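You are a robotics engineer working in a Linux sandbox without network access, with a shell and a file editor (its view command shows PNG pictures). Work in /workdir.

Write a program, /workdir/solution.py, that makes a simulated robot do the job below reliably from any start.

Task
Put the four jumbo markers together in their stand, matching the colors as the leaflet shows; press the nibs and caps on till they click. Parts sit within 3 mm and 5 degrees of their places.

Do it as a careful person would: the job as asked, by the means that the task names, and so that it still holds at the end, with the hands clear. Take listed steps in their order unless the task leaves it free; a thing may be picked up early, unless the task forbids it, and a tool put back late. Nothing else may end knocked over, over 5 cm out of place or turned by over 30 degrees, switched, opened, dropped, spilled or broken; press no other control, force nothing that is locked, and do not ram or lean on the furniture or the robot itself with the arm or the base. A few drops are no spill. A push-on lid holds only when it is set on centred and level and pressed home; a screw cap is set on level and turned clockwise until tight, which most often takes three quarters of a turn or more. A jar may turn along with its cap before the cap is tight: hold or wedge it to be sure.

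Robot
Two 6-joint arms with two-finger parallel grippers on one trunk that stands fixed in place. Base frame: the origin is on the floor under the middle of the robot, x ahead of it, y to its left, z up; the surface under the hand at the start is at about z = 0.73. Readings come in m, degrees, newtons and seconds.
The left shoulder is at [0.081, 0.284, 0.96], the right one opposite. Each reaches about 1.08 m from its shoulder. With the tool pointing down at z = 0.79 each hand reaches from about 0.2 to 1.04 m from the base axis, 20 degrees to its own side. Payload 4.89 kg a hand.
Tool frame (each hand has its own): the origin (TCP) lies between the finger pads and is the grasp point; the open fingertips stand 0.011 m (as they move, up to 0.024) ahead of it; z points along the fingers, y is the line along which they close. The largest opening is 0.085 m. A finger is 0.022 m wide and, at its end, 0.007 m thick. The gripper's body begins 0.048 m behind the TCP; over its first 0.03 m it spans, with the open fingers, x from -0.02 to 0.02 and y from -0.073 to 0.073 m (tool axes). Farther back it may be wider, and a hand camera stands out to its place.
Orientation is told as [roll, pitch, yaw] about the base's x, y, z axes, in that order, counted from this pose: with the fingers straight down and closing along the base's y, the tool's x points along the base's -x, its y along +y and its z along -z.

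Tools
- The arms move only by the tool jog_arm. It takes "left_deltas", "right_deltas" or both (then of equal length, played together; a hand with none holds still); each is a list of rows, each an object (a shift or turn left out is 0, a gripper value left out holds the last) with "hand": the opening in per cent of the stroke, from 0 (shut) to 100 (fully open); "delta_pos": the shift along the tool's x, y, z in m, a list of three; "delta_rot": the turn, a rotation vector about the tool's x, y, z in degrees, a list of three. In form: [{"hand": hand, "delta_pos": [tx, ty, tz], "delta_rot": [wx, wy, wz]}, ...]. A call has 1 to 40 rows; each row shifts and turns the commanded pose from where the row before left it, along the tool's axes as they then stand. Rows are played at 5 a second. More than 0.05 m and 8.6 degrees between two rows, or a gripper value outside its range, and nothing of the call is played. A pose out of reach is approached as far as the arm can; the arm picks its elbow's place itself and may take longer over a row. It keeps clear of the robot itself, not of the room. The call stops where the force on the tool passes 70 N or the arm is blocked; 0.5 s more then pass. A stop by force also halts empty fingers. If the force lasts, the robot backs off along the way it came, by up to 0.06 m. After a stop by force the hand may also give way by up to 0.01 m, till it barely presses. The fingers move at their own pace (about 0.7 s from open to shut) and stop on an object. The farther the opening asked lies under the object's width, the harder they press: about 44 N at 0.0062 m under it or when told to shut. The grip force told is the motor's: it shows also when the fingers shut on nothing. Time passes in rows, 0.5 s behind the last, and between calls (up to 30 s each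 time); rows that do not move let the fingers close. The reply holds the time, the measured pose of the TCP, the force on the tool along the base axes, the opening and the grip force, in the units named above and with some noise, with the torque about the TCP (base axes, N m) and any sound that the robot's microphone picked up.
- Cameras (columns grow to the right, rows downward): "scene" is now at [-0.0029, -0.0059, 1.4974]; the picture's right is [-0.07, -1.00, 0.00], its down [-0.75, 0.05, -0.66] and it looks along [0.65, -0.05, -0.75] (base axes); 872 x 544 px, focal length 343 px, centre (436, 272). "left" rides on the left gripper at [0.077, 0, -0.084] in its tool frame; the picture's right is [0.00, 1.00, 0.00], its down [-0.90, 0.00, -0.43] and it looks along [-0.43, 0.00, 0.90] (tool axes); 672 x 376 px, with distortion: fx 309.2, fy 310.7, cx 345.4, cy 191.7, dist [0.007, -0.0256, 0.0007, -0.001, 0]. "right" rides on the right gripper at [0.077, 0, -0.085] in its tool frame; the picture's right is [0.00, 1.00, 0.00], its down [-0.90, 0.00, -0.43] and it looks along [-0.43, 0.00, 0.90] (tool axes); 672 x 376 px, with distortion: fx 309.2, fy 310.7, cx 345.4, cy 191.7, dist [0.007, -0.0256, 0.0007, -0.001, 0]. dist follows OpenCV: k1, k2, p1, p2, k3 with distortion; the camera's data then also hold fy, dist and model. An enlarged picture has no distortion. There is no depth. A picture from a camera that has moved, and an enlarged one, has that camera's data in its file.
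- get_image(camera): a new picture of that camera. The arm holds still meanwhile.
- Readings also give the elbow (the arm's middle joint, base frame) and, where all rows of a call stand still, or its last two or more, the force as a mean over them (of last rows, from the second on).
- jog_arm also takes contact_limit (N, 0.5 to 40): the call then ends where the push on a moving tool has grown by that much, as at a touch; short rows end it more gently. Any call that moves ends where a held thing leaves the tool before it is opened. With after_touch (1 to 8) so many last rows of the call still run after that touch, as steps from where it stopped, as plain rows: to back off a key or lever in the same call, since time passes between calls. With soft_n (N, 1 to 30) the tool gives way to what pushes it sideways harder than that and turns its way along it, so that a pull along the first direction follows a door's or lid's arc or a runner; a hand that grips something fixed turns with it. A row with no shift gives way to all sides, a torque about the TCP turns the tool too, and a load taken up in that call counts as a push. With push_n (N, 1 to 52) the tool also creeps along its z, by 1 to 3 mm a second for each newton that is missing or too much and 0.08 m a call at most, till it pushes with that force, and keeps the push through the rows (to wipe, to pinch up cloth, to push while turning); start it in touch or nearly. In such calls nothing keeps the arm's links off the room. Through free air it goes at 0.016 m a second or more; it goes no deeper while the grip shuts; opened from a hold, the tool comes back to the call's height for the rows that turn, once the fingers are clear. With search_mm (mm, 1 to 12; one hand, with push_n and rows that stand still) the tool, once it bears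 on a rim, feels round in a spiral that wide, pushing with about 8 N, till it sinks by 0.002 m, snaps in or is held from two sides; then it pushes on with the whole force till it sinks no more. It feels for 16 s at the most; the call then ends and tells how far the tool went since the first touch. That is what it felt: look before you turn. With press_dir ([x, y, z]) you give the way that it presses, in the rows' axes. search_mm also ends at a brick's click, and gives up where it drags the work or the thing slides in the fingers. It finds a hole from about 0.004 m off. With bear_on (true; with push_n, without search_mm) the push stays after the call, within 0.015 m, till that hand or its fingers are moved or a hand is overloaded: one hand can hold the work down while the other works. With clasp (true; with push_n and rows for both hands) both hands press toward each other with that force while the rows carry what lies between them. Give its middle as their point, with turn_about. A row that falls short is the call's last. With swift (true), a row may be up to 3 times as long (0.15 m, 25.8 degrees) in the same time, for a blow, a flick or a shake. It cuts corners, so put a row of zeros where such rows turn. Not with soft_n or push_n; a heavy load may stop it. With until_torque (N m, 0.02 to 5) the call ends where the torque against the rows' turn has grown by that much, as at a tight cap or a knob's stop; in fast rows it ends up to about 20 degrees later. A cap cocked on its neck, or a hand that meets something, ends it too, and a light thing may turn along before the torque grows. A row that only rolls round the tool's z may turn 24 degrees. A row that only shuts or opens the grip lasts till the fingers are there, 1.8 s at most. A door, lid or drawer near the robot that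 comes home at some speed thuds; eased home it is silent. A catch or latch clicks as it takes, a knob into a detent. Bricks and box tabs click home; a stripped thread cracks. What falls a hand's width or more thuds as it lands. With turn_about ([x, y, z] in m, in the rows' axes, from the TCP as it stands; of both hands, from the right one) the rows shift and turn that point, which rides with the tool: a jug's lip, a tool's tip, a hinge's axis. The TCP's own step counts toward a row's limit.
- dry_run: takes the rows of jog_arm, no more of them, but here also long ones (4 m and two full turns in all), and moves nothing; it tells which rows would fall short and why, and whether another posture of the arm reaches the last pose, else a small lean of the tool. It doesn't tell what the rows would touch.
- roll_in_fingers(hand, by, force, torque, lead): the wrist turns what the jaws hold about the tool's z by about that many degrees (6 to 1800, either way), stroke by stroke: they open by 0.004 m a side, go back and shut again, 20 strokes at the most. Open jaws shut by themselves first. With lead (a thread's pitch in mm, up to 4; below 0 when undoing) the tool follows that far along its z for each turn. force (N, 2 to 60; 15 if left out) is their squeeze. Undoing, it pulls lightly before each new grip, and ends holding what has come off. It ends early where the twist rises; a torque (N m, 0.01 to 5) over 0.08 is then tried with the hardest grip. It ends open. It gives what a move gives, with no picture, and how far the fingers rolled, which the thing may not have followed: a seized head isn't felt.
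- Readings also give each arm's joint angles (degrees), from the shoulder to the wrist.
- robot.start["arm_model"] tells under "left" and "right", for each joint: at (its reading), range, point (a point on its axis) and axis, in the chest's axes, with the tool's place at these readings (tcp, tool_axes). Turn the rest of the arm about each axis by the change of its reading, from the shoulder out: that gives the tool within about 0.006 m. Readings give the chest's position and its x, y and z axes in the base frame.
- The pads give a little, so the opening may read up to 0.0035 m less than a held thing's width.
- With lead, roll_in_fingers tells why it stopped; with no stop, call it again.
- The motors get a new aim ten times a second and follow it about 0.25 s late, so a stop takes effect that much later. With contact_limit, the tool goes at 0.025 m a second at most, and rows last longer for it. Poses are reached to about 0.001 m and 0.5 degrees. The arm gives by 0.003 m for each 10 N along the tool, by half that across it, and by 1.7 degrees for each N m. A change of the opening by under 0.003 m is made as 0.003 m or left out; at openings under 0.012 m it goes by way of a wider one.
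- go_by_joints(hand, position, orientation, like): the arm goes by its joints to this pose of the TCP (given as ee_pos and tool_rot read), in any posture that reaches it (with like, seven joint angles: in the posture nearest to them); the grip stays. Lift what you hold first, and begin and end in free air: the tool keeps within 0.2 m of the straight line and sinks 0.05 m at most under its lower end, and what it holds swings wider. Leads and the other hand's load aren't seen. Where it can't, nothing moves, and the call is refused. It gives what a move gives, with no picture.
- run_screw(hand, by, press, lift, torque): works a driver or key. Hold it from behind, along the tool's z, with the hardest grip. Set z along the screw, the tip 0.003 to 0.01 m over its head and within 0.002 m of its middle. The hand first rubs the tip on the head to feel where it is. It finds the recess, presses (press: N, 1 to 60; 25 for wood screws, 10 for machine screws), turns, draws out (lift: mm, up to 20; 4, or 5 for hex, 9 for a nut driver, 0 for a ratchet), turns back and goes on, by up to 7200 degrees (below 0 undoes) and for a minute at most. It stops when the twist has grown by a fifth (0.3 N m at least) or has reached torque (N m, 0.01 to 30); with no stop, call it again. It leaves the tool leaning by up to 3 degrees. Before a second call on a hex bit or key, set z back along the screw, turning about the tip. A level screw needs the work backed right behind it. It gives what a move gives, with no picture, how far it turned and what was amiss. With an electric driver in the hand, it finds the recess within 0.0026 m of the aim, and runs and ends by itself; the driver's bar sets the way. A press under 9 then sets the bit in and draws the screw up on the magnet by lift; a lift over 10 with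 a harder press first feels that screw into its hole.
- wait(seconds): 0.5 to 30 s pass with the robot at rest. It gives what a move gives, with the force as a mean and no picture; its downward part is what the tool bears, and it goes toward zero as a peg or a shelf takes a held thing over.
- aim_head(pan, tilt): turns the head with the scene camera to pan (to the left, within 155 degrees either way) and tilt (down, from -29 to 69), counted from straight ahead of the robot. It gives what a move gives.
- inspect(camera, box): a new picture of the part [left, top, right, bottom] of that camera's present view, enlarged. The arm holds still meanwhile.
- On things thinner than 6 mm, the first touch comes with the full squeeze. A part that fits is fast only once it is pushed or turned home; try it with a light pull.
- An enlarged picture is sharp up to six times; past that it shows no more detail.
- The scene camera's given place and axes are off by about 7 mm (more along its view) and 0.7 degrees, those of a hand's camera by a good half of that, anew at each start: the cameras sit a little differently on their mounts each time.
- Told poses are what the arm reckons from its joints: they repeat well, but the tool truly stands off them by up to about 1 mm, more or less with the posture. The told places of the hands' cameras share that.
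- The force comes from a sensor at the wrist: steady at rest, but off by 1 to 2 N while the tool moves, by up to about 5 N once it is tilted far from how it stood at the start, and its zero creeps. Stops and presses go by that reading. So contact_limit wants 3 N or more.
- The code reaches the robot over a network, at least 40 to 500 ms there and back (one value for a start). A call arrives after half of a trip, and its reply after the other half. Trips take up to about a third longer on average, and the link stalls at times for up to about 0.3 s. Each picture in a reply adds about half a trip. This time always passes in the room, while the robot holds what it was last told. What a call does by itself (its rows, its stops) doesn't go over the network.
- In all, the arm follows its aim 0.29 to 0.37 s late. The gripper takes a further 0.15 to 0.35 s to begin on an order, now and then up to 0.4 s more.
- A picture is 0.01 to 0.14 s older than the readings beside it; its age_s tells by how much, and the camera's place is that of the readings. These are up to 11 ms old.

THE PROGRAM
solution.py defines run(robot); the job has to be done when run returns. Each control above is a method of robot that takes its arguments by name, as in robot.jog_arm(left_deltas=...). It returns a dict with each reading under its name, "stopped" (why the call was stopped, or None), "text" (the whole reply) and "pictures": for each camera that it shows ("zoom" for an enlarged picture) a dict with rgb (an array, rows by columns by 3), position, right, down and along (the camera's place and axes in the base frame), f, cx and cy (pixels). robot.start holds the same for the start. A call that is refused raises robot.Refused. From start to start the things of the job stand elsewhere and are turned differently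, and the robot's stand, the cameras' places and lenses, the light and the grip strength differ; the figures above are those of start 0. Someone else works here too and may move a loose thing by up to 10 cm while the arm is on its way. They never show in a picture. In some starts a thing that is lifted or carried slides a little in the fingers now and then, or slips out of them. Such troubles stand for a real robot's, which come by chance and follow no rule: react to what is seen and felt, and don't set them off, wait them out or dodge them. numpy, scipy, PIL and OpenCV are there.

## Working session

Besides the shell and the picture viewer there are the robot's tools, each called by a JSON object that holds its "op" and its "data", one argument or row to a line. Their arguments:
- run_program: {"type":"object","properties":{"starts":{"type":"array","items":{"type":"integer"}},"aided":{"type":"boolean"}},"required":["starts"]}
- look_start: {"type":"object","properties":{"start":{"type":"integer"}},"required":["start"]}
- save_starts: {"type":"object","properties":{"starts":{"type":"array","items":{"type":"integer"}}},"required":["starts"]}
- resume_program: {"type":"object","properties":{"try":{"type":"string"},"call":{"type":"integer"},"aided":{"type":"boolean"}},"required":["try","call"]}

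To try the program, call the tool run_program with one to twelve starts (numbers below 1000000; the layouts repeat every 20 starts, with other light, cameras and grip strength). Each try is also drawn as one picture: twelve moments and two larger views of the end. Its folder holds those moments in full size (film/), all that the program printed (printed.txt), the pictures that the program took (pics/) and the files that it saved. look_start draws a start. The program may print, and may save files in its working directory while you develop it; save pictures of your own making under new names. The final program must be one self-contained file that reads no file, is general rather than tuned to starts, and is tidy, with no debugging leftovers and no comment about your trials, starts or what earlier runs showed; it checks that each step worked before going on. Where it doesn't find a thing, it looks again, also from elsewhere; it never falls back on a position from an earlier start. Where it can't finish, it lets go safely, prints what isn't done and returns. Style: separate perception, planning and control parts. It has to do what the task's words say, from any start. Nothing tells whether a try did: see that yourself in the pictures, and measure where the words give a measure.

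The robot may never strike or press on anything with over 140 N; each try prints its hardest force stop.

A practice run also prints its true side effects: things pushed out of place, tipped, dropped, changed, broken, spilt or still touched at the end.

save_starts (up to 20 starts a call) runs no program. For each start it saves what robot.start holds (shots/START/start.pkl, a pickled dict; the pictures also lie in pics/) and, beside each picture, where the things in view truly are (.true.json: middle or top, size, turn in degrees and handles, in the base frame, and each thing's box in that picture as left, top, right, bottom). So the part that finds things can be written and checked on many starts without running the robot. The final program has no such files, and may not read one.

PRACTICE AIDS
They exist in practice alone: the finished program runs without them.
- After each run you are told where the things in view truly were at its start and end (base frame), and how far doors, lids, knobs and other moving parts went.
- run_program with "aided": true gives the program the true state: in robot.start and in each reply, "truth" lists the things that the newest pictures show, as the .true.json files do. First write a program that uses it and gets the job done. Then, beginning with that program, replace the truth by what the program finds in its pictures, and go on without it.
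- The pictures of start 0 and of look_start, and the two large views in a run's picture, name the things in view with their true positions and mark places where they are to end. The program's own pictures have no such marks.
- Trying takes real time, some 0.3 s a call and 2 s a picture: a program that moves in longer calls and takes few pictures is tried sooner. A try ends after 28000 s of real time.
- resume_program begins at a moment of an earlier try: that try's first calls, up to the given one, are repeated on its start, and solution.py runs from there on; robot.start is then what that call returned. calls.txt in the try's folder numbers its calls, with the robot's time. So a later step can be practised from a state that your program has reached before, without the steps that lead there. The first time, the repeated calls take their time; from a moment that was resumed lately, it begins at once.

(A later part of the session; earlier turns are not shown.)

View /tmp/ends.png

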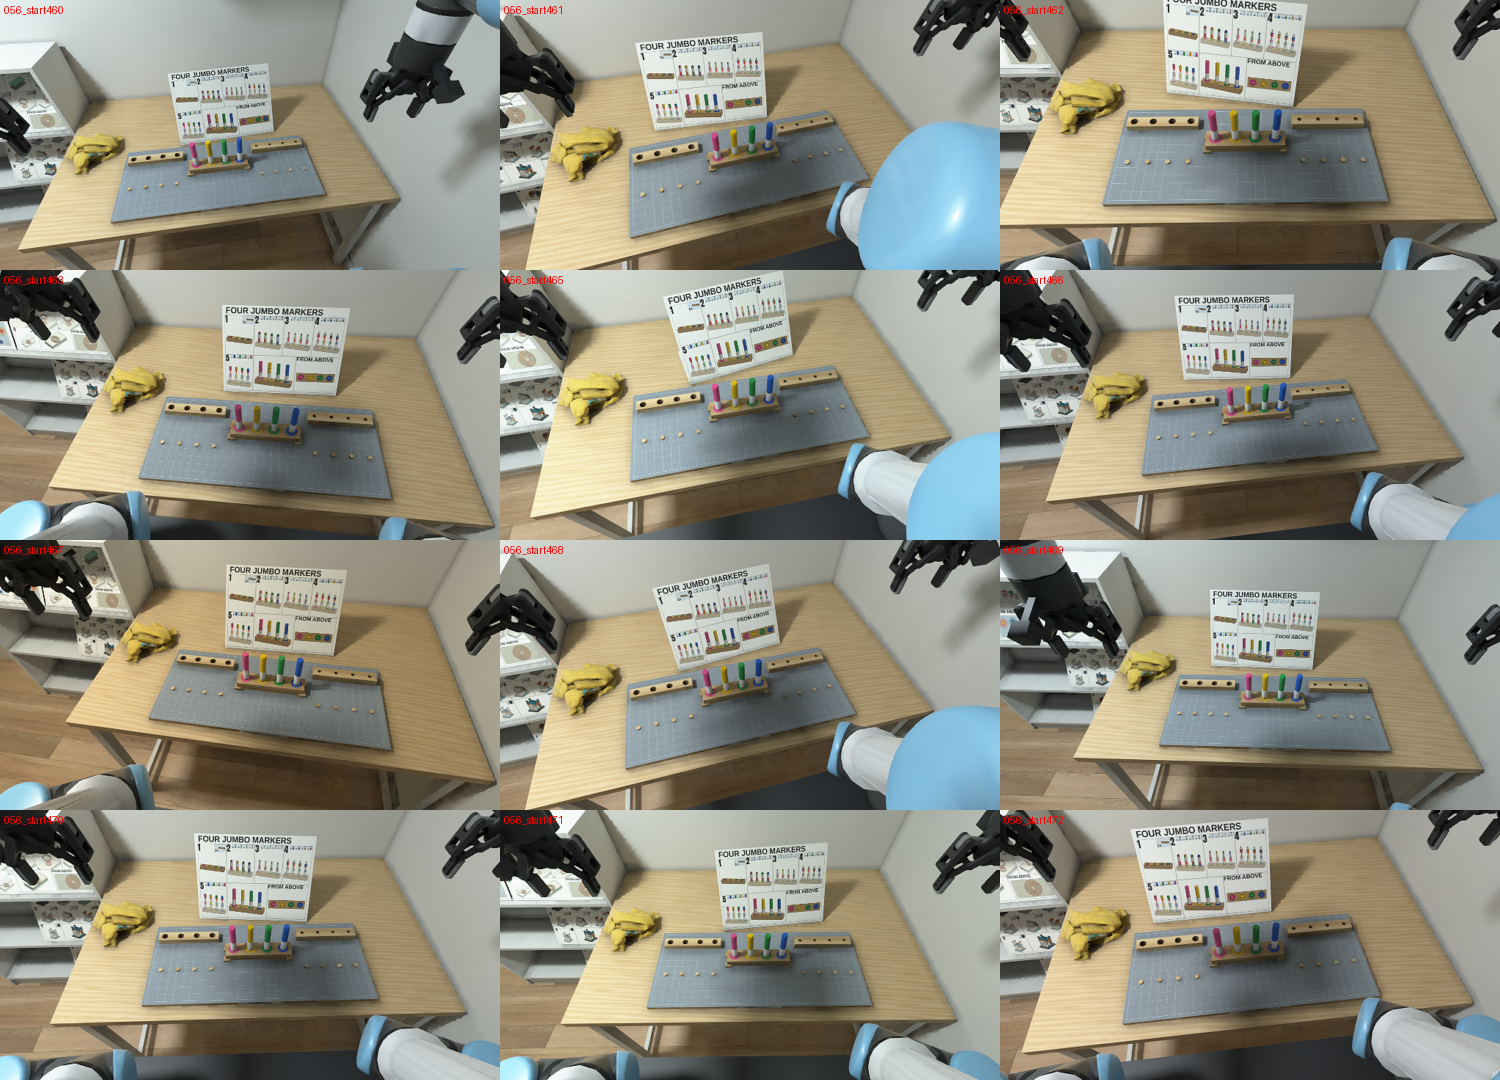

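View /tmp/m.png

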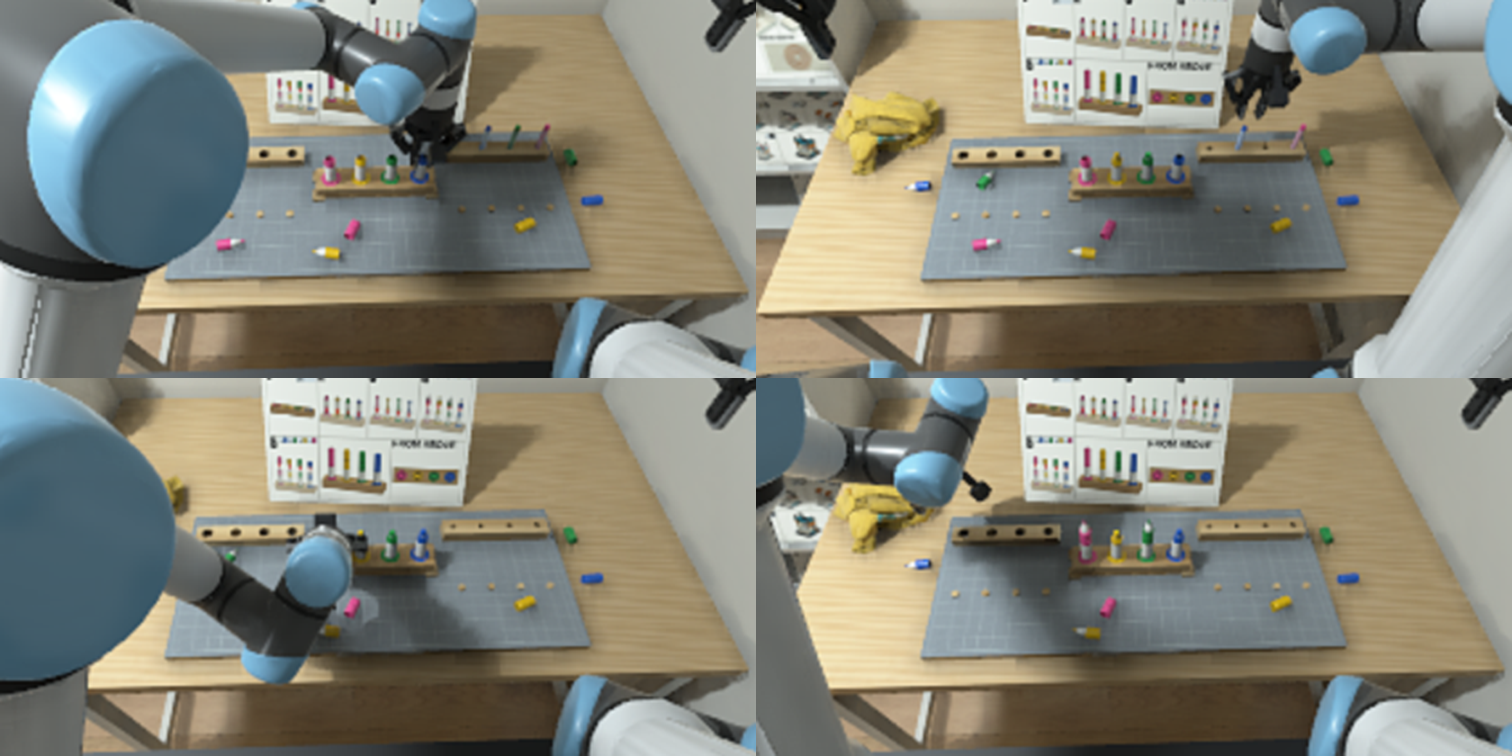

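{"op": "run_program", "data": {
  "starts": [473,474,475,476,477,478,479,481,489,491,492,493]
}}

```text
start 473: the program ran to its end; ended at 1373 s after 790 calls; force stops 0; side effects: none; picture: runs/057_start473/film.png
truly, at the start (base frame, m): pink jumbo barrel middle [0.685, 0.278, 0.789], turned -90.0 degrees; pink ink core middle [0.685, -0.324, 0.791], turned -90.0 degrees; yellow jumbo barrel middle [0.685, 0.166, 0.789], turned -90.0 degrees; yellow ink core middle [0.685, -0.156, 0.791], turned -90.0 degrees; green jumbo barrel middle [0.685, 0.334, 0.789], turned -90.0 degrees; green ink core middle [0.685, -0.268, 0.791], turned -90.0 degrees; blue jumbo barrel middle [0.685, 0.222, 0.789], turned -90.0 degrees; blue ink core middle [0.685, -0.212, 0.791], turned -90.0 degrees; pink jumbo nib middle [0.514, 0.216, 0.757], turned 162.0 degrees; pink jumbo cap middle [0.558, 0.077, 0.757], turned 2.0 degrees; yellow jumbo nib middle [0.592, 0.182, 0.757], turned 101.0 degrees; yellow jumbo cap middle [0.498, -0.292, 0.757], turned -68.0 degrees; green jumbo nib middle [0.575, 0.306, 0.757], turned -100.0 degrees; green jumbo cap middle [0.702, -0.397, 0.74], turned -48.0 degrees; blue jumbo nib middle [0.717, 0.237, 0.757], turned -117.0 degrees; blue jumbo cap middle [0.627, -0.416, 0.74], turned 138.0 degrees
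truly, at the end (base frame, m): pink jumbo barrel middle [0.615, 0.089, 0.794], turned -89.0 degrees; yellow jumbo barrel middle [0.614, 0.033, 0.794], turned -90.0 degrees; yellow ink core middle [0.614, 0.033, 0.804], turned -92.0 degrees; green jumbo barrel middle [0.614, -0.023, 0.794], turned -90.0 degrees; green ink core middle [0.614, -0.023, 0.804], turned -90.0 degrees; blue jumbo barrel middle [0.615, -0.08, 0.794], turned -87.0 degrees; blue ink core middle [0.615, -0.081, 0.804], turned -94.0 degrees; pink jumbo nib middle [0.615, 0.089, 0.854], turned -171.0 degrees; pink jumbo cap middle [0.615, 0.089, 0.871], turned 179.0 degrees; yellow jumbo nib middle [0.614, 0.033, 0.854], turned -168.0 degrees; yellow jumbo cap middle [0.614, 0.033, 0.871], turned 166.0 degrees; green jumbo nib middle [0.614, -0.023, 0.854], turned 170.0 degrees; green jumbo cap middle [0.614, -0.023, 0.871], turned -99.0 degrees; blue jumbo nib middle [0.615, -0.08, 0.854], turned 172.0 degrees; blue jumbo cap middle [0.615, -0.08, 0.871], turned -180.0 degrees
All four markers are put together.

start 474: the program ran to its end; ended at 1006 s after 723 calls; force stops 0; side effects: none; picture: runs/057_start474/film.png
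truly, at the start (base frame, m): pink jumbo barrel middle [0.735, 0.178, 0.789], turned -90.0 degrees; pink ink core middle [0.735, -0.424, 0.791], turned -90.0 degrees; yellow jumbo barrel middle [0.735, 0.066, 0.789], turned -90.0 degrees; yellow ink core middle [0.735, -0.256, 0.791], turned -90.0 degrees; green jumbo barrel middle [0.735, 0.234, 0.789], turned -90.0 degrees; green ink core middle [0.735, -0.368, 0.791], turned -90.0 degrees; blue jumbo barrel middle [0.735, 0.122, 0.789], turned -90.0 degrees; blue ink core middle [0.735, -0.312, 0.791], turned -90.0 degrees; pink jumbo nib middle [0.554, 0.11, 0.757], turned 19.0 degrees; pink jumbo cap middle [0.579, -0.24, 0.757], turned 9.0 degrees; yellow jumbo nib middle [0.521, 0.247, 0.757], turned 13.0 degrees; yellow jumbo cap middle [0.549, -0.416, 0.757], turned 25.0 degrees; green jumbo nib middle [0.825, 0.182, 0.74], turned -81.0 degrees; green jumbo cap middle [0.682, -0.4, 0.757], turned 90.0 degrees; blue jumbo nib middle [0.657, 0.315, 0.74], turned 93.0 degrees; blue jumbo cap middle [0.519, -0.46, 0.757], turned 32.0 degrees
truly, at the end (base frame, m): pink jumbo barrel middle [0.664, -0.012, 0.794], turned -90.0 degrees; yellow jumbo barrel middle [0.664, -0.067, 0.794], turned -90.0 degrees; yellow ink core middle [0.664, -0.067, 0.804], turned -91.0 degrees; green jumbo barrel middle [0.664, -0.124, 0.794], turned -89.0 degrees; green ink core middle [0.664, -0.123, 0.804], turned -89.0 degrees; blue jumbo barrel middle [0.665, -0.179, 0.794], turned -91.0 degrees; blue ink core middle [0.665, -0.18, 0.804], turned -91.0 degrees; pink jumbo nib middle [0.664, -0.012, 0.854], turned 172.0 degrees; pink jumbo cap middle [0.664, -0.012, 0.871], turned 166.0 degrees; yellow jumbo nib middle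 [0.664, -0.067, 0.854], turned 171.0 degrees; yellow jumbo cap middle [0.664, -0.067, 0.871], turned 170.0 degrees; green jumbo nib middle [0.664, -0.124, 0.854], turned 155.0 degrees; green jumbo cap middle [0.664, -0.124, 0.871], turned -178.0 degrees; blue jumbo nib middle [0.665, -0.179, 0.854], turned -180.0 degrees; blue jumbo cap middle [0.665, -0.179, 0.871], turned -164.0 degrees
All four markers are put together.

start 475: the program ran to its end; ended at 998 s after 721 calls; force stops 0; side effects: none; picture: runs/057_start475/film.png
truly, at the start (base frame, m): pink jumbo barrel middle [0.635, 0.178, 0.789], turned -90.0 degrees; pink ink core middle [0.635, -0.424, 0.791], turned -90.0 degrees; yellow jumbo barrel middle [0.635, 0.066, 0.789], turned -90.0 degrees; yellow ink core middle [0.635, -0.256, 0.791], turned -90.0 degrees; green jumbo barrel middle [0.635, 0.234, 0.789], turned -90.0 degrees; green ink core middle [0.635, -0.368, 0.791], turned -90.0 degrees; blue jumbo barrel middle [0.635, 0.122, 0.789], turned -90.0 degrees; blue ink core middle [0.635, -0.312, 0.791], turned -90.0 degrees; pink jumbo nib middle [0.54, 0.301, 0.74], turned -45.0 degrees; pink jumbo cap middle [0.503, -0.208, 0.757], turned 100.0 degrees; yellow jumbo nib middle [0.454, -0.098, 0.757], turned -42.0 degrees; yellow jumbo cap middle [0.582, -0.314, 0.757], turned 25.0 degrees; green jumbo nib middle [0.486, 0.321, 0.74], turned -19.0 degrees; green jumbo cap middle [0.596, -0.417, 0.757], turned -141.0 degrees; blue jumbo nib middle [0.466, 0.127, 0.757], turned -134.0 degrees; blue jumbo cap middle [0.537, -0.415, 0.757], turned -88.0 degrees
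truly, at the end (base frame, m): pink jumbo barrel middle [0.564, -0.011, 0.794], turned -97.0 degrees; yellow jumbo barrel middle [0.564, -0.068, 0.794], turned -89.0 degrees; yellow ink core middle [0.564, -0.067, 0.804], turned -90.0 degrees; green jumbo barrel middle [0.564, -0.123, 0.794], turned -88.0 degrees; blue jumbo barrel middle [0.565, -0.179, 0.794], turned -91.0 degrees; blue ink core middle [0.565, -0.179, 0.804], turned -91.0 degrees; pink jumbo nib middle [0.564, -0.011, 0.854], turned -180.0 degrees; pink jumbo cap middle [0.564, -0.011, 0.871], turned -178.0 degrees; yellow jumbo nib middle [0.564, -0.068, 0.854], turned 171.0 degrees; yellow jumbo cap middle [0.564, -0.068, 0.871], turned -166.0 degrees; green jumbo nib middle [0.564, -0.123, 0.854], turned 179.0 degrees; green jumbo cap middle [0.564, -0.123, 0.871], turned 168.0 degrees; blue jumbo nib middle [0.565, -0.179, 0.854], turned 172.0 degrees; blue jumbo cap middle [0.565, -0.179, 0.871], turned 166.0 degrees
All four markers are put together.

start 476: the program ran to its end; ended at 1398 s after 802 calls; force stops 0; side effects: none; picture: runs/057_start476/film.png
truly, at the start (base frame, m): pink jumbo barrel middle [0.635, 0.228, 0.789], turned -90.0 degrees; pink ink core middle [0.635, -0.374, 0.791], turned -90.0 degrees; yellow jumbo barrel middle [0.635, 0.116, 0.789], turned -90.0 degrees; yellow ink core middle [0.635, -0.206, 0.791], turned -90.0 degrees; green jumbo barrel middle [0.635, 0.284, 0.789], turned -90.0 degrees; green ink core middle [0.635, -0.318, 0.791], turned -90.0 degrees; blue jumbo barrel middle [0.635, 0.172, 0.789], turned -90.0 degrees; blue ink core middle [0.635, -0.262, 0.791], turned -90.0 degrees; pink jumbo nib middle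 [0.685, 0.302, 0.757], turned 74.0 degrees; pink jumbo cap middle [0.433, -0.183, 0.757], turned -118.0 degrees; yellow jumbo nib middle [0.423, 0.279, 0.757], turned 68.0 degrees; yellow jumbo cap middle [0.439, -0.323, 0.757], turned 45.0 degrees; green jumbo nib middle [0.534, 0.352, 0.74], turned 158.0 degrees; green jumbo cap middle [0.426, -0.365, 0.757], turned -117.0 degrees; blue jumbo nib middle [0.667, 0.21, 0.757], turned 123.0 degrees; blue jumbo cap middle [0.554, -0.279, 0.757], turned -46.0 degrees
truly, at the end (base frame, m): pink jumbo barrel middle [0.564, 0.039, 0.794], turned -90.0 degrees; yellow jumbo barrel middle [0.564, -0.018, 0.794], turned -90.0 degrees; green jumbo barrel middle [0.564, -0.073, 0.794], turned -90.0 degrees; blue jumbo barrel middle [0.564, -0.129, 0.794], turned -91.0 degrees; pink jumbo nib middle [0.564, 0.039, 0.854], turned -171.0 degrees; pink jumbo cap middle [0.564, 0.039, 0.871], turned 165.0 degrees; yellow jumbo nib middle [0.564, -0.018, 0.854], turned -171.0 degrees; yellow jumbo cap middle [0.564, -0.018, 0.871], turned -173.0 degrees; green jumbo nib middle [0.564, -0.073, 0.854], turned 170.0 degrees; green jumbo cap middle [0.564, -0.073, 0.871], turned 179.0 degrees; blue jumbo nib middle [0.564, -0.129, 0.854], turned 176.0 degrees; blue jumbo cap middle [0.564, -0.129, 0.871], turned 170.0 degrees
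green cap: it isn't where it was seen before
All four markers are put together.

start 477: the program ran to its end; ended at 1456 s after 888 calls; force stops 0; side effects: none; picture: runs/057_start477/film.png
truly, at the start (base frame, m): pink jumbo barrel middle [0.635, 0.278, 0.789], turned -90.0 degrees; pink ink core middle [0.635, -0.324, 0.791], turned -90.0 degrees; yellow jumbo barrel middle [0.635, 0.166, 0.789], turned -90.0 degrees; yellow ink core middle [0.635, -0.156, 0.791], turned -90.0 degrees; green jumbo barrel middle [0.635, 0.334, 0.789], turned -90.0 degrees; green ink core middle [0.635, -0.268, 0.791], turned -90.0 degrees; blue jumbo barrel middle [0.635, 0.222, 0.789], turned -90.0 degrees; blue ink core middle [0.635, -0.212, 0.791], turned -90.0 degrees; pink jumbo nib middle [0.511, 0.417, 0.74], turned -92.0 degrees; pink jumbo cap middle [0.456, -0.158, 0.757], turned -164.0 degrees; yellow jumbo nib middle [0.463, 0.056, 0.757], turned 62.0 degrees; yellow jumbo cap middle [0.585, -0.407, 0.74], turned -115.0 degrees; green jumbo nib middle [0.588, 0.241, 0.757], turned 160.0 degrees; green jumbo cap middle [0.572, -0.335, 0.757], turned 65.0 degrees; blue jumbo nib middle [0.429, 0.395, 0.74], turned 93.0 degrees; blue jumbo cap middle [0.477, -0.39, 0.74], turned -100.0 degrees
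truly, at the end (base frame, m): pink jumbo barrel middle [0.564, 0.089, 0.794], turned -89.0 degrees; yellow jumbo barrel middle [0.564, 0.032, 0.794], turned -98.0 degrees; green jumbo barrel middle [0.565, -0.023, 0.794], turned -90.0 degrees; blue jumbo barrel middle [0.564, -0.079, 0.794], turned -75.0 degrees; pink jumbo nib middle [0.564, 0.089, 0.854], turned -180.0 degrees; pink jumbo cap middle [0.564, 0.089, 0.871], turned 165.0 degrees; yellow jumbo nib middle [0.564, 0.032, 0.854], turned -173.0 degrees; yellow jumbo cap middle [0.564, 0.032, 0.871], turned 166.0 degrees; green jumbo nib middle [0.565, -0.023, 0.854], turned -178.0 degrees; green jumbo cap middle [0.565, -0.023, 0.871], turned -168.0 degrees; blue jumbo nib middle [0.564, -0.079, 0.854], turned -86.0 degrees; blue jumbo cap middle [0.564, -0.079, 0.871], turned -168.0 degrees
pink core: it slipped out of the fingers
All four markers are put together.

start 478: the program ran to its end; ended at 1370 s after 810 calls; force stops 0; side effects: none; picture: runs/057_start478/film.png
truly, at the start (base frame, m): pink jumbo barrel middle [0.635, 0.228, 0.789], turned -90.0 degrees; pink ink core middle [0.635, -0.374, 0.791], turned -90.0 degrees; yellow jumbo barrel middle [0.635, 0.116, 0.789], turned -90.0 degrees; yellow ink core middle [0.635, -0.206, 0.791], turned -90.0 degrees; green jumbo barrel middle [0.635, 0.284, 0.789], turned -90.0 degrees; green ink core middle [0.635, -0.318, 0.791], turned -90.0 degrees; blue jumbo barrel middle [0.635, 0.172, 0.789], turned -90.0 degrees; blue ink core middle [0.635, -0.262, 0.791], turned -90.0 degrees; pink jumbo nib middle [0.671, 0.165, 0.757], turned 30.0 degrees; pink jumbo cap middle [0.422, 0.018, 0.757], turned -20.0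 degrees; yellow jumbo nib middle [0.576, 0.113, 0.757], turned 6.0 degrees; yellow jumbo cap middle [0.561, -0.394, 0.757], turned 47.0 degrees; green jumbo nib middle [0.564, 0.35, 0.74], turned 169.0 degrees; green jumbo cap middle [0.66, -0.463, 0.74], turned 148.0 degrees; blue jumbo nib middle [0.552, 0.246, 0.757], turned -8.0 degrees; blue jumbo cap middle [0.577, -0.464, 0.74], turned 73.0 degrees
truly, at the end (base frame, m): pink jumbo barrel middle [0.564, 0.039, 0.794], turned -91.0 degrees; yellow jumbo barrel middle [0.565, -0.017, 0.794], turned -89.0 degrees; green jumbo barrel middle [0.565, -0.074, 0.794], turned -90.0 degrees; blue jumbo barrel middle [0.564, -0.13, 0.794], turned -90.0 degrees; pink jumbo nib middle [0.564, 0.039, 0.854], turned -117.0 degrees; pink jumbo cap middle [0.564, 0.039, 0.871], turned 165.0 degrees; yellow jumbo nib middle [0.565, -0.017, 0.854], turned 171.0 degrees; yellow jumbo cap middle [0.565, -0.017, 0.871], turned -167.0 degrees; green jumbo nib middle [0.565, -0.074, 0.854], turned 152.0 degrees; green jumbo cap middle [0.565, -0.074, 0.871], turned 180.0 degrees; blue jumbo nib middle [0.564, -0.13, 0.854], turned 171.0 degrees; blue jumbo cap middle [0.564, -0.13, 0.871], turned 179.0 degrees
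All four markers are put together.

start 479: the program ran to its end; ended at 1100 s after 779 calls; force stops 0; side effects: none; picture: runs/057_start479/film.png
truly, at the start (base frame, m): pink jumbo barrel middle [0.535, 0.228, 0.789], turned -90.0 degrees; pink ink core middle [0.535, -0.374, 0.791], turned -90.0 degrees; yellow jumbo barrel middle [0.535, 0.116, 0.789], turned -90.0 degrees; yellow ink core middle [0.535, -0.206, 0.791], turned -90.0 degrees; green jumbo barrel middle [0.535, 0.284, 0.789], turned -90.0 degrees; green ink core middle [0.535, -0.318, 0.791], turned -90.0 degrees; blue jumbo barrel middle [0.535, 0.172, 0.789], turned -90.0 degrees; blue ink core middle [0.535, -0.262, 0.791], turned -90.0 degrees; pink jumbo nib middle [0.483, 0.295, 0.757], turned 166.0 degrees; pink jumbo cap middle [0.346, -0.101, 0.757], turned 59.0 degrees; yellow jumbo nib middle [0.352, -0.022, 0.757], turned 65.0 degrees; yellow jumbo cap middle [0.339, -0.262, 0.757], turned -110.0 degrees; green jumbo nib middle [0.377, 0.36, 0.74], turned 87.0 degrees; green jumbo cap middle [0.462, -0.306, 0.757], turned -85.0 degrees; blue jumbo nib middle [0.339, 0.318, 0.757], turned 84.0 degrees; blue jumbo cap middle [0.417, -0.351, 0.757], turned -3.0 degrees
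truly, at the end (base frame, m): pink jumbo barrel middle [0.464, 0.038, 0.794], turned -86.0 degrees; yellow jumbo barrel middle [0.465, -0.017, 0.794], turned -91.0 degrees; green jumbo barrel middle [0.464, -0.073, 0.794], turned -90.0 degrees; blue jumbo barrel middle [0.464, -0.129, 0.794], turned -89.0 degrees; pink jumbo nib middle [0.464, 0.038, 0.854], turned -171.0 degrees; pink jumbo cap middle [0.464, 0.038, 0.871], turned -169.0 degrees; yellow jumbo nib middle [0.465, -0.017, 0.854], turned -163.0 degrees; yellow jumbo cap middle [0.465, -0.017, 0.871], turned 179.0 degrees; green jumbo nib middle [0.464, -0.073, 0.854], turned -180.0 degrees; green jumbo cap middle [0.464, -0.073, 0.871], turned 45.0 degrees; blue jumbo nib middle [0.464, -0.129, 0.854], turned -170.0 degrees; blue jumbo cap middle [0.464, -0.129, 0.871], turned 168.0 degrees
yellow nib: it slipped out of the fingers
green cap: it slipped out of the fingers
All four markers are put together.

start 481: the program ran to its end; ended at 1073 s after 769 calls; force stops 0; side effects: none; picture: runs/057_start481/film.png
truly, at the start (base frame, m): pink jumbo barrel middle [0.585, 0.128, 0.789], turned -90.0 degrees; pink ink core middle [0.585, -0.474, 0.791], turned -90.0 degrees; yellow jumbo barrel middle [0.585, 0.016, 0.789], turned -90.0 degrees; yellow ink core middle [0.585, -0.306, 0.791], turned -90.0 degrees; green jumbo barrel middle [0.585, 0.184, 0.789], turned -90.0 degrees; green ink core middle [0.585, -0.418, 0.791], turned -90.0 degrees; blue jumbo barrel middle [0.585, 0.072, 0.789], turned -90.0 degrees; blue ink core middle [0.585, -0.362, 0.791], turned -90.0 degrees; pink jumbo nib middle [0.494, 0.12, 0.757], turned -29.0 degrees; pink jumbo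 cap middle [0.385, -0.187, 0.757], turned -83.0 degrees; yellow jumbo nib middle [0.377, -0.022, 0.757], turned -77.0 degrees; yellow jumbo cap middle [0.549, -0.564, 0.74], turned 138.0 degrees; green jumbo nib middle [0.539, 0.223, 0.757], turned 123.0 degrees; green jumbo cap middle [0.619, -0.55, 0.74], turned 145.0 degrees; blue jumbo nib middle [0.628, 0.207, 0.757], turned 109.0 degrees; blue jumbo cap middle [0.457, -0.556, 0.74], turned 118.0 degrees
truly, at the end (base frame, m): pink jumbo barrel middle [0.515, -0.061, 0.794], turned -89.0 degrees; yellow jumbo barrel middle [0.515, -0.117, 0.794], turned -90.0 degrees; green jumbo barrel middle [0.514, -0.174, 0.794], turned -90.0 degrees; blue jumbo barrel middle [0.514, -0.229, 0.794], turned -90.0 degrees; pink jumbo nib middle [0.515, -0.061, 0.854], turned 171.0 degrees; pink jumbo cap middle [0.515, -0.061, 0.871], turned 165.0 degrees; yellow jumbo nib middle [0.515, -0.117, 0.854], turned -99.0 degrees; yellow jumbo cap middle [0.515, -0.117, 0.871], turned -180.0 degrees; green jumbo nib middle [0.514, -0.174, 0.854], turned -171.0 degrees; green jumbo cap middle [0.514, -0.174, 0.871], turned -180.0 degrees; blue jumbo nib middle [0.514, -0.229, 0.854], turned 173.0 degrees; blue jumbo cap middle [0.514, -0.229, 0.871], turned -180.0 degrees
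yellow nib: it isn't where it was seen before
All four markers are put together.

start 489: the program ran to its end; ended at 1335 s after 831 calls; force stops 0; side effects: none; picture: runs/057_start489/film.png
truly, at the start (base frame, m): pink jumbo barrel middle [0.685, 0.228, 0.789], turned -90.0 degrees; pink ink core middle [0.685, -0.374, 0.791], turned -90.0 degrees; yellow jumbo barrel middle [0.685, 0.116, 0.789], turned -90.0 degrees; yellow ink core middle [0.685, -0.206, 0.791], turned -90.0 degrees; green jumbo barrel middle [0.685, 0.284, 0.789], turned -90.0 degrees; green ink core middle [0.685, -0.318, 0.791], turned -90.0 degrees; blue jumbo barrel middle [0.685, 0.172, 0.789], turned -90.0 degrees; blue ink core middle [0.685, -0.262, 0.791], turned -90.0 degrees; pink jumbo nib middle [0.69, 0.425, 0.74], turned -72.0 degrees; pink jumbo cap middle [0.636, -0.219, 0.757], turned 37.0 degrees; yellow jumbo nib middle [0.554, -0.029, 0.757], turned -63.0 degrees; yellow jumbo cap middle [0.584, -0.398, 0.757], turned 42.0 degrees; green jumbo nib middle [0.592, 0.246, 0.757], turned -6.0 degrees; green jumbo cap middle [0.632, -0.408, 0.757], turned -81.0 degrees; blue jumbo nib middle [0.612, 0.193, 0.757], turned -32.0 degrees; blue jumbo cap middle [0.737, -0.338, 0.757], turned 92.0 degrees
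truly, at the end (base frame, m): pink jumbo barrel middle [0.614, 0.039, 0.794], turned -105.0 degrees; pink ink core middle [0.614, 0.039, 0.804], turned -124.0 degrees; yellow jumbo barrel middle [0.614, -0.017, 0.794], turned -105.0 degrees; yellow ink core middle [0.615, -0.017, 0.804], turned -90.0 degrees; green jumbo barrel middle [0.614, -0.074, 0.794], turned -90.0 degrees; green ink core middle [0.614, -0.074, 0.804], turned -90.0 degrees; blue jumbo barrel middle [0.614, -0.13, 0.794], turned -105.0 degrees; blue ink core middle [0.614, -0.13, 0.804], turned -93.0 degrees; pink jumbo nib middle [0.69, 0.425, 0.74], turned -72.0 degrees; pink jumbo cap middle [0.638, -0.218, 0.757], turned 34.0 degrees; yellow jumbo nib middle [0.614, -0.017, 0.854], turned 171.0 degrees; yellow jumbo cap middle [0.614, -0.017, 0.871], turned -180.0 degrees; green jumbo nib middle [0.614, -0.074, 0.854], turned -169.0 degrees; green jumbo cap middle [0.614, -0.074, 0.871], turned 163.0 degrees; blue jumbo nib middle [0.614, -0.13, 0.854], turned 172.0 degrees; blue jumbo cap middle [0.614, -0.13, 0.871], turned -168.0 degrees
pink barrel: it slipped out of the fingers
blue barrel: it slipped out of the fingers
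pink nib: the fingers have no room to take it
pink nib: the fingers have no room to take it
pink nib: the fingers have no room to take it
pink nib: the fingers have no room to take it
pink nib: the fingers have no room to take it
pink nib: the fingers have no room to take it
pink nib: the fingers have no room to take it
pink nib: the fingers have no room to take it
yellow cap: it isn't where it was seen before
Not done: pink nib, pink cap.

start 491: the program ran to its end; ended at 1129 s after 782 calls; force stops 0; side effects: none; picture: runs/057_start491/film.png
truly, at the start (base frame, m): pink jumbo barrel middle [0.585, 0.228, 0.789], turned -90.0 degrees; pink ink core middle [0.585, -0.374, 0.791], turned -90.0 degrees; yellow jumbo barrel middle [0.585, 0.116, 0.789], turned -90.0 degrees; yellow ink core middle [0.585, -0.206, 0.791], turned -90.0 degrees; green jumbo barrel middle [0.585, 0.284, 0.789], turned -90.0 degrees; green ink core middle [0.585, -0.318, 0.791], turned -90.0 degrees; blue jumbo barrel middle [0.585, 0.172, 0.789], turned -90.0 degrees; blue ink core middle [0.585, -0.262, 0.791], turned -90.0 degrees; pink jumbo nib middle [0.64, 0.171, 0.757], turned 151.0 degrees; pink jumbo cap middle [0.459, -0.16, 0.757], turned -99.0 degrees; yellow jumbo nib middle [0.355, 0.067, 0.757], turned 132.0 degrees; yellow jumbo cap middle [0.509, -0.481, 0.74], turned 60.0 degrees; green jumbo nib middle [0.521, 0.317, 0.757], turned 163.0 degrees; green jumbo cap middle [0.391, -0.363, 0.757], turned -167.0 degrees; blue jumbo nib middle [0.636, 0.369, 0.74], turned -134.0 degrees; blue jumbo cap middle [0.445, -0.456, 0.74], turned -154.0 degrees
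truly, at the end (base frame, m): pink jumbo barrel middle [0.515, 0.039, 0.794], turned -91.0 degrees; yellow jumbo barrel middle [0.515, -0.017, 0.794], turned -92.0 degrees; green jumbo barrel middle [0.515, -0.073, 0.794], turned -90.0 degrees; blue jumbo barrel middle [0.516, -0.129, 0.794], turned -89.0 degrees; pink jumbo nib middle [0.515, 0.039, 0.854], turned -171.0 degrees; pink jumbo cap middle [0.515, 0.039, 0.871], turned 166.0 degrees; yellow jumbo nib middle [0.515, -0.017, 0.854], turned -170.0 degrees; yellow jumbo cap middle [0.515, -0.017, 0.871], turned -66.0 degrees; green jumbo nib middle [0.515, -0.073, 0.854], turned -169.0 degrees; green jumbo cap middle [0.515, -0.073, 0.871], turned 180.0 degrees; blue jumbo nib middle [0.516, -0.129, 0.854], turned -76.0 degrees; blue jumbo cap middle [0.516, -0.129, 0.871], turned 135.0 degrees
All four markers are put together.

start 492: the program ran to its end; ended at 1208 s after 807 calls; force stops 0; side effects: none; picture: runs/057_start492/film.png
truly, at the start (base frame, m): pink jumbo barrel middle [0.535, 0.228, 0.789], turned -90.0 degrees; pink ink core middle [0.535, -0.374, 0.791], turned -90.0 degrees; yellow jumbo barrel middle [0.535, 0.116, 0.789], turned -90.0 degrees; yellow ink core middle [0.535, -0.206, 0.791], turned -90.0 degrees; green jumbo barrel middle [0.535, 0.284, 0.789], turned -90.0 degrees; green ink core middle [0.535, -0.318, 0.791], turned -90.0 degrees; blue jumbo barrel middle [0.535, 0.172, 0.789], turned -90.0 degrees; blue ink core middle [0.535, -0.262, 0.791], turned -90.0 degrees; pink jumbo nib middle [0.375, 0.321, 0.757], turned -24.0 degrees; pink jumbo cap middle [0.351, -0.021, 0.757], turned 109.0 degrees; yellow jumbo nib middle [0.358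, -0.202, 0.757], turned -142.0 degrees; yellow jumbo cap middle [0.446, -0.344, 0.757], turned 27.0 degrees; green jumbo nib middle [0.49, 0.317, 0.757], turned -44.0 degrees; green jumbo cap middle [0.582, -0.344, 0.757], turned 59.0 degrees; blue jumbo nib middle [0.634, 0.257, 0.74], turned -11.0 degrees; blue jumbo cap middle [0.537, -0.441, 0.74], turned 132.0 degrees
truly, at the end (base frame, m): pink jumbo barrel middle [0.464, 0.04, 0.794], turned -90.0 degrees; yellow jumbo barrel middle [0.464, -0.017, 0.794], turned -90.0 degrees; green jumbo barrel middle [0.464, -0.072, 0.794], turned -90.0 degrees; blue jumbo barrel middle [0.464, -0.129, 0.794], turned -89.0 degrees; pink jumbo nib middle [0.464, 0.04, 0.854], turned 169.0 degrees; pink jumbo cap middle [0.464, 0.04, 0.871], turned -170.0 degrees; yellow jumbo nib middle [0.464, -0.017, 0.854], turned 164.0 degrees; yellow jumbo cap middle [0.464, -0.017, 0.871], turned -170.0 degrees; green jumbo nib middle [0.464, -0.072, 0.854], turned 172.0 degrees; green jumbo cap middle [0.464, -0.072, 0.871], turned -169.0 degrees; blue jumbo nib middle [0.464, -0.129, 0.854], turned 75.0 degrees; blue jumbo cap middle [0.464, -0.129, 0.871], turned -178.0 degrees
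All four markers are put together.

start 493: the program ran to its end; ended at 1146 s after 793 calls; force stops 0; side effects: none; picture: runs/057_start493/film.png
truly, at the start (base frame, m): pink jumbo barrel middle [0.685, 0.278, 0.789], turned -90.0 degrees; pink ink core middle [0.685, -0.324, 0.791], turned -90.0 degrees; yellow jumbo barrel middle [0.685, 0.166, 0.789], turned -90.0 degrees; yellow ink core middle [0.685, -0.156, 0.791], turned -90.0 degrees; green jumbo barrel middle [0.685, 0.334, 0.789], turned -90.0 degrees; green ink core middle [0.685, -0.268, 0.791], turned -90.0 degrees; blue jumbo barrel middle [0.685, 0.222, 0.789], turned -90.0 degrees; blue ink core middle [0.685, -0.212, 0.791], turned -90.0 degrees; pink jumbo nib middle [0.514, 0.216, 0.757], turned 162.0 degrees; pink jumbo cap middle [0.558, 0.077, 0.757], turned 2.0 degrees; yellow jumbo nib middle [0.592, 0.182, 0.757], turned 101.0 degrees; yellow jumbo cap middle [0.498, -0.292, 0.757], turned -68.0 degrees; green jumbo nib middle [0.575, 0.306, 0.757], turned -100.0 degrees; green jumbo cap middle [0.702, -0.397, 0.74], turned -48.0 degrees; blue jumbo nib middle [0.717, 0.237, 0.757], turned -117.0 degrees; blue jumbo cap middle [0.627, -0.416, 0.74], turned 138.0 degrees
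truly, at the end (base frame, m): pink jumbo barrel middle [0.614, 0.089, 0.794], turned -91.0 degrees; yellow jumbo barrel middle [0.615, 0.033, 0.794], turned -91.0 degrees; yellow ink core middle [0.615, 0.033, 0.804], turned -89.0 degrees; green jumbo barrel middle [0.615, -0.022, 0.794], turned -90.0 degrees; blue jumbo barrel middle [0.615, -0.08, 0.794], turned -89.0 degrees; blue ink core middle [0.615, -0.079, 0.804], turned -90.0 degrees; pink jumbo nib middle [0.614, 0.089, 0.854], turned -172.0 degrees; pink jumbo cap middle [0.614, 0.089, 0.871], turned 166.0 degrees; yellow jumbo nib middle [0.615, 0.033, 0.854], turned -172.0 degrees; yellow jumbo cap middle [0.615, 0.033, 0.871], turned 171.0 degrees; green jumbo nib middle [0.615, -0.022, 0.854], turned 105.0 degrees; green jumbo cap middle [0.615, -0.022, 0.871], turned -105.0 degrees; blue jumbo nib middle [0.615, -0.08, 0.854], turned 135.0 degrees; blue jumbo cap middle [0.615, -0.08, 0.871], turned -180.0 degrees
green nib: it isn't where it was seen before
All four markers are put together.
```

```bash
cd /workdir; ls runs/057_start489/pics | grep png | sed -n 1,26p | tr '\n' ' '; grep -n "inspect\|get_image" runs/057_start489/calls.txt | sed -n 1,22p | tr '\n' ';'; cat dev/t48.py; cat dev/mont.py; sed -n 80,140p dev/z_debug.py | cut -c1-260
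```

```text
000_left.png 000_right.png 000_scene.png 004_scene.png 005_zoom.png 011_zoom.png 012_zoom.png 015_zoom.png 019_zoom.png 023_zoom.png 026_zoom.png 030_zoom.png 033_zoom.png 037_zoom.png 041_zoom.png 047_zoom.png 048_zoom.png 052_zoom.png 055_zoom.png 059_zoom.png 062_zoom.png 070_zoom.png 083_zoom.png 095_zoom.png 097_zoom.png 120_zoom.png 3:3 5.6 s get_image;4:4 6.1 s inspect;9:9 13.1 s inspect;10:10 13.4 s inspect;13:13 17.6 s inspect;16:16 21.6 s inspect;19:19 25.7 s inspect;22:22 29.7 s inspect;25:25 32.6 s inspect;28:28 36.1 s inspect;31:31 41.2 s inspect;34:34 44.8 s inspect;39:39 55.1 s inspect;40:40 55.3 s inspect;43:43 59.4 s inspect;46:46 63.5 s inspect;49:49 67.6 s inspect;52:52 71.3 s inspect;58:58 83.0 s inspect;69:69 101.0 s inspect;78:78 115.2 s inspect;80:80 117.4 s inspect;from load import *
from scipy.spatial import cKDTree
Z=np.load('/workdir/dev/cloth.npz'); K=Z['K'].copy(); K[:6]=0; K[58:]=0; K[:,56:]=0
G=np.stack(np.meshgrid(Z['xs'],Z['ys'],Z['zs']+TABLE_LEVEL,indexing='ij'),-1)[K]; tree=cKDTree(G)
def real(b,tool,opening):
    s=hand_spheres(opening); d=tree.query(b.frame.to_local(tool.to_world(s[:,:3])))[0]-s[:,3]-.0025
    return round(d.min()*1000)
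mount=Frame(np.array([.077,0,-.084]),np.array([[0,1,0],[-.9,0,-.43],[-.43,0,.9]]).T/np.array([1,.9974,.9974]))
cases={'9':('pink',(99.4,477.3,-37),-162),'11':('blue',eval(sys.argv[1]),float(sys.argv[2]))}
for d in sys.argv[3:]:
    T=Try('/workdir/runs/'+d.split(':')[0]); b=T.board; b.done=dict.fromkeys(COLOURS,2); [b.carve_heap(T.view(int(n))) for n in d.split(':')[1:]]; b.leaflet=b.frame.to_world([(.192,-.172,TABLE_LEVEL),(.205,.249,TABLE_LEVEL)])
    gap=ndimage.map_coordinates(b.heap_room,b.cells(b.frame.to_world(G)).T,order=1,mode='nearest')
    print('==',d,len(b.heap()),round(K.sum()/8),'hull out of model max %.0f p99 %.0f'%(gap.max()*1000,np.percentile(gap,99)*1000))
    for k,(c,foot,az) in cases.items():
        p=Sighting('nib',c,Pose(b.frame.to_world(np.array(foot)*MM),heading(az)),1); b.loose={('nib',c):p}; kind=KINDS['nib']
        ends=p.pose.at(np.array([[-0.015],[kind.length+0.015]]))+0.005*UP; o=[]
        for end in (0,180):
            ways=[sight_line(azimuth(p.pose.axis)+end+aside,el) for el in (42,52,62,75) for aside in (15,-15,35,-35)]
            vs=list(itertools.islice(viewpoints('left',Frame(b.frame.origin,TOOL_DOWN),mount,ends,ways,.2,.1+kind.length,Obstacles(b,[('nib',c)])),4))
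            o.append([real(b,t,STROKE) for t in vs])
        print(k,'views',o)
        for strict in (True,False):
            pl=list(pick_plans(p,b,strict)); ind=[x for x in pl if not x[2]]
            print('   strict',strict,'direct',[(g.yaw,round(g.tilt),real(b,g.tool(p.pose),g.opening)) for h,g,dd in pl if dd][:2],'other',len(ind),[(round(g.width*1000),round(g.height*1000),g.yaw,g.tilt,g.roll,real(b,g.tool(p.pose),g.opening)) for h,g,dd in ind][:3])
        print('   nudge',[(n.side,n.aside,round(n.along,3),y,min(real(b,t.shifted(s*f),n.opening) for t,s in n.strokes(p.pose,y) for f in (0,.5,1))) for h,n,y in itertools.islice(nudge_plans(p,b),2)])
import sys,glob
from PIL import Image,ImageDraw
# mont.py out cols scale files...
out,cols,sc=sys.argv[1],int(sys.argv[2]),float(sys.argv[3]); fs=sys.argv[4:]
ims=[Image.open(f).convert('RGB') for f in fs]
ims=[i.resize((int(i.width*sc),int(i.height*sc)),Image.LANCZOS) for i in ims]
w=max(i.width for i in ims); h=max(i.height for i in ims)
M=Image.new('RGB',(w*cols,h*((len(ims)+cols-1)//cols)))
for k,i in enumerate(ims):
    ImageDraw.Draw(i).text((3,3),'/'.join(fs[k].split('/')[-3::2]),fill=(255,0,0))
    M.paste(i,((k%cols)*w,(k//cols)*h))
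M.save(out)
    _log(' held', view.n, 'foot change', (w.foot - o.foot) * 1000, 'axis', np.degrees(w.axis - o.axis), '%.2f' % r[1], _err(name, colour, w)); _draw('held', [view], [(kind.pieces, w)])
_wrap(None, 'pose_in_hand', _inhand)
def _marked(r, views, colour, step, exp):
    m = KINDS[STEPS[step]].mouth
    _log(' target', views[-1].n, _b(r[0].at(m)), 'change', (r[0].at(m) - exp.at(m)) * 1000, 'lean', np.degrees(r[0].axis[:2]), '%.2f' % r[1]); _draw('target', views, [(marker_pieces(step), r[0])])
_wrap(None, 'marker_pose', _marked)
def _seated(r, views, colour, name, exp):
    k = KINDS[name]; t = _true(name, colour)
    _log(' seating', views[0].n, _b(r[0].foot), 'lean', np.degrees(r[0].axis[:2]), 'proud', None if r[1] is None else round(r[1] * 1000, 2), 'true', t and (round((t['centre'][2] - k.length / 2 - k.seat - 0.777) * 1000, 1), t['tilt']))
    _draw('seating', views, [(marker_pieces(STEPS.index(name) + 1), Pose(r[0].at(r[1] or 0), r[0].axis))])
_wrap(None, 'seating', _seated)
_wrap(Job, 'assemble', None, lambda job, n, c, a: (_D.update(depth=0), _log('==', c, n, a)))
_wrap(Job, 'lay_down', lambda r, job: _log(' laid down'))
_wrap(Job, 'press_home', None, lambda job, *a: _log(' top press'))
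_wrap(Setback, '__init__', None, lambda s, *a: _log('noway' if isinstance(s, NoWay) else 'SETBACK', *a[:not isinstance(s, NoWay)]))
_wrap(Arm, 'touch_point', lambda r, arm, rest, level: _log(' rim', (r - arm.load.held.moved_by(arm.tool).foot) * 1000, 'foot', _b(arm.load.held.moved_by(arm.tool).foot)))
_run = run
def run(robot):
    t0 = _time.process_time()
    try: _run(robot)
    except Exception: _log('CRASH', _tb.format_exc()); print('CRASH', _tb.format_exc()[-300:])
    finally:
        _log('end cpu %.0f' % (_time.process_time() - t0))
        j = _D['job']
        _pickle.dump(dict(views=_D['views'], orient=_D.get('orient'), board=j.board and (j.board.frame.origin, j.board.frame.axes, j.board.slots)), open('dbg.pkl', 'wb'))
_wrap(Job, 'make_room', None, lambda job, p: _log(' make_room', job.board.neighbours(p)))
_wrap(Job, 'nudge', lambda r, job, p: (_deep(-1)(), _log(' rolled', r)), lambda job, p: (_deep(1)(), _log(' roll_out', _ps(p.pose))))
_wrap(None, 'leaflet_foot', lambda r, *a: (_log('leaflet', None if r is None else _b(r)[:, :2].ravel()), _D.update(leaflet=r)))
_wrap(None, 'white_balance', lambda r, *a: _log('gains %.2f %.2f' % (r[0], r[2])))
def _carved(r, board, view):
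    _log('carved', view.n, len(board.heap())); _D.setdefault('heap', []).append(view.n)
    im = np.clip(view.rgb, 0, 255).astype(np.uint8).copy()
    for u in view.project(board.heap()): cv2.circle(im, tuple(np.round(u).astype(int)), 1, (255, 0, 0), -1)
    cv2.imwrite(f'o_{view.n:04d}_heap.jpg', im[..., ::-1])
_wrap(Board, 'carve_heap', _carved)
```

```bash
cd /workdir && P=runs/057_start489/pics; Q=runs/056_start469/pics; python dev/mont.py /tmp/m.png 3 0.72 $P/005_zoom.png $P/026_zoom.png $P/030_zoom.png $P/033_zoom.png $P/037_zoom.png $P/041_zoom.png $(ls $Q/*_zoom.png | sed -n '7,12p')
```

```text
(no output)
```

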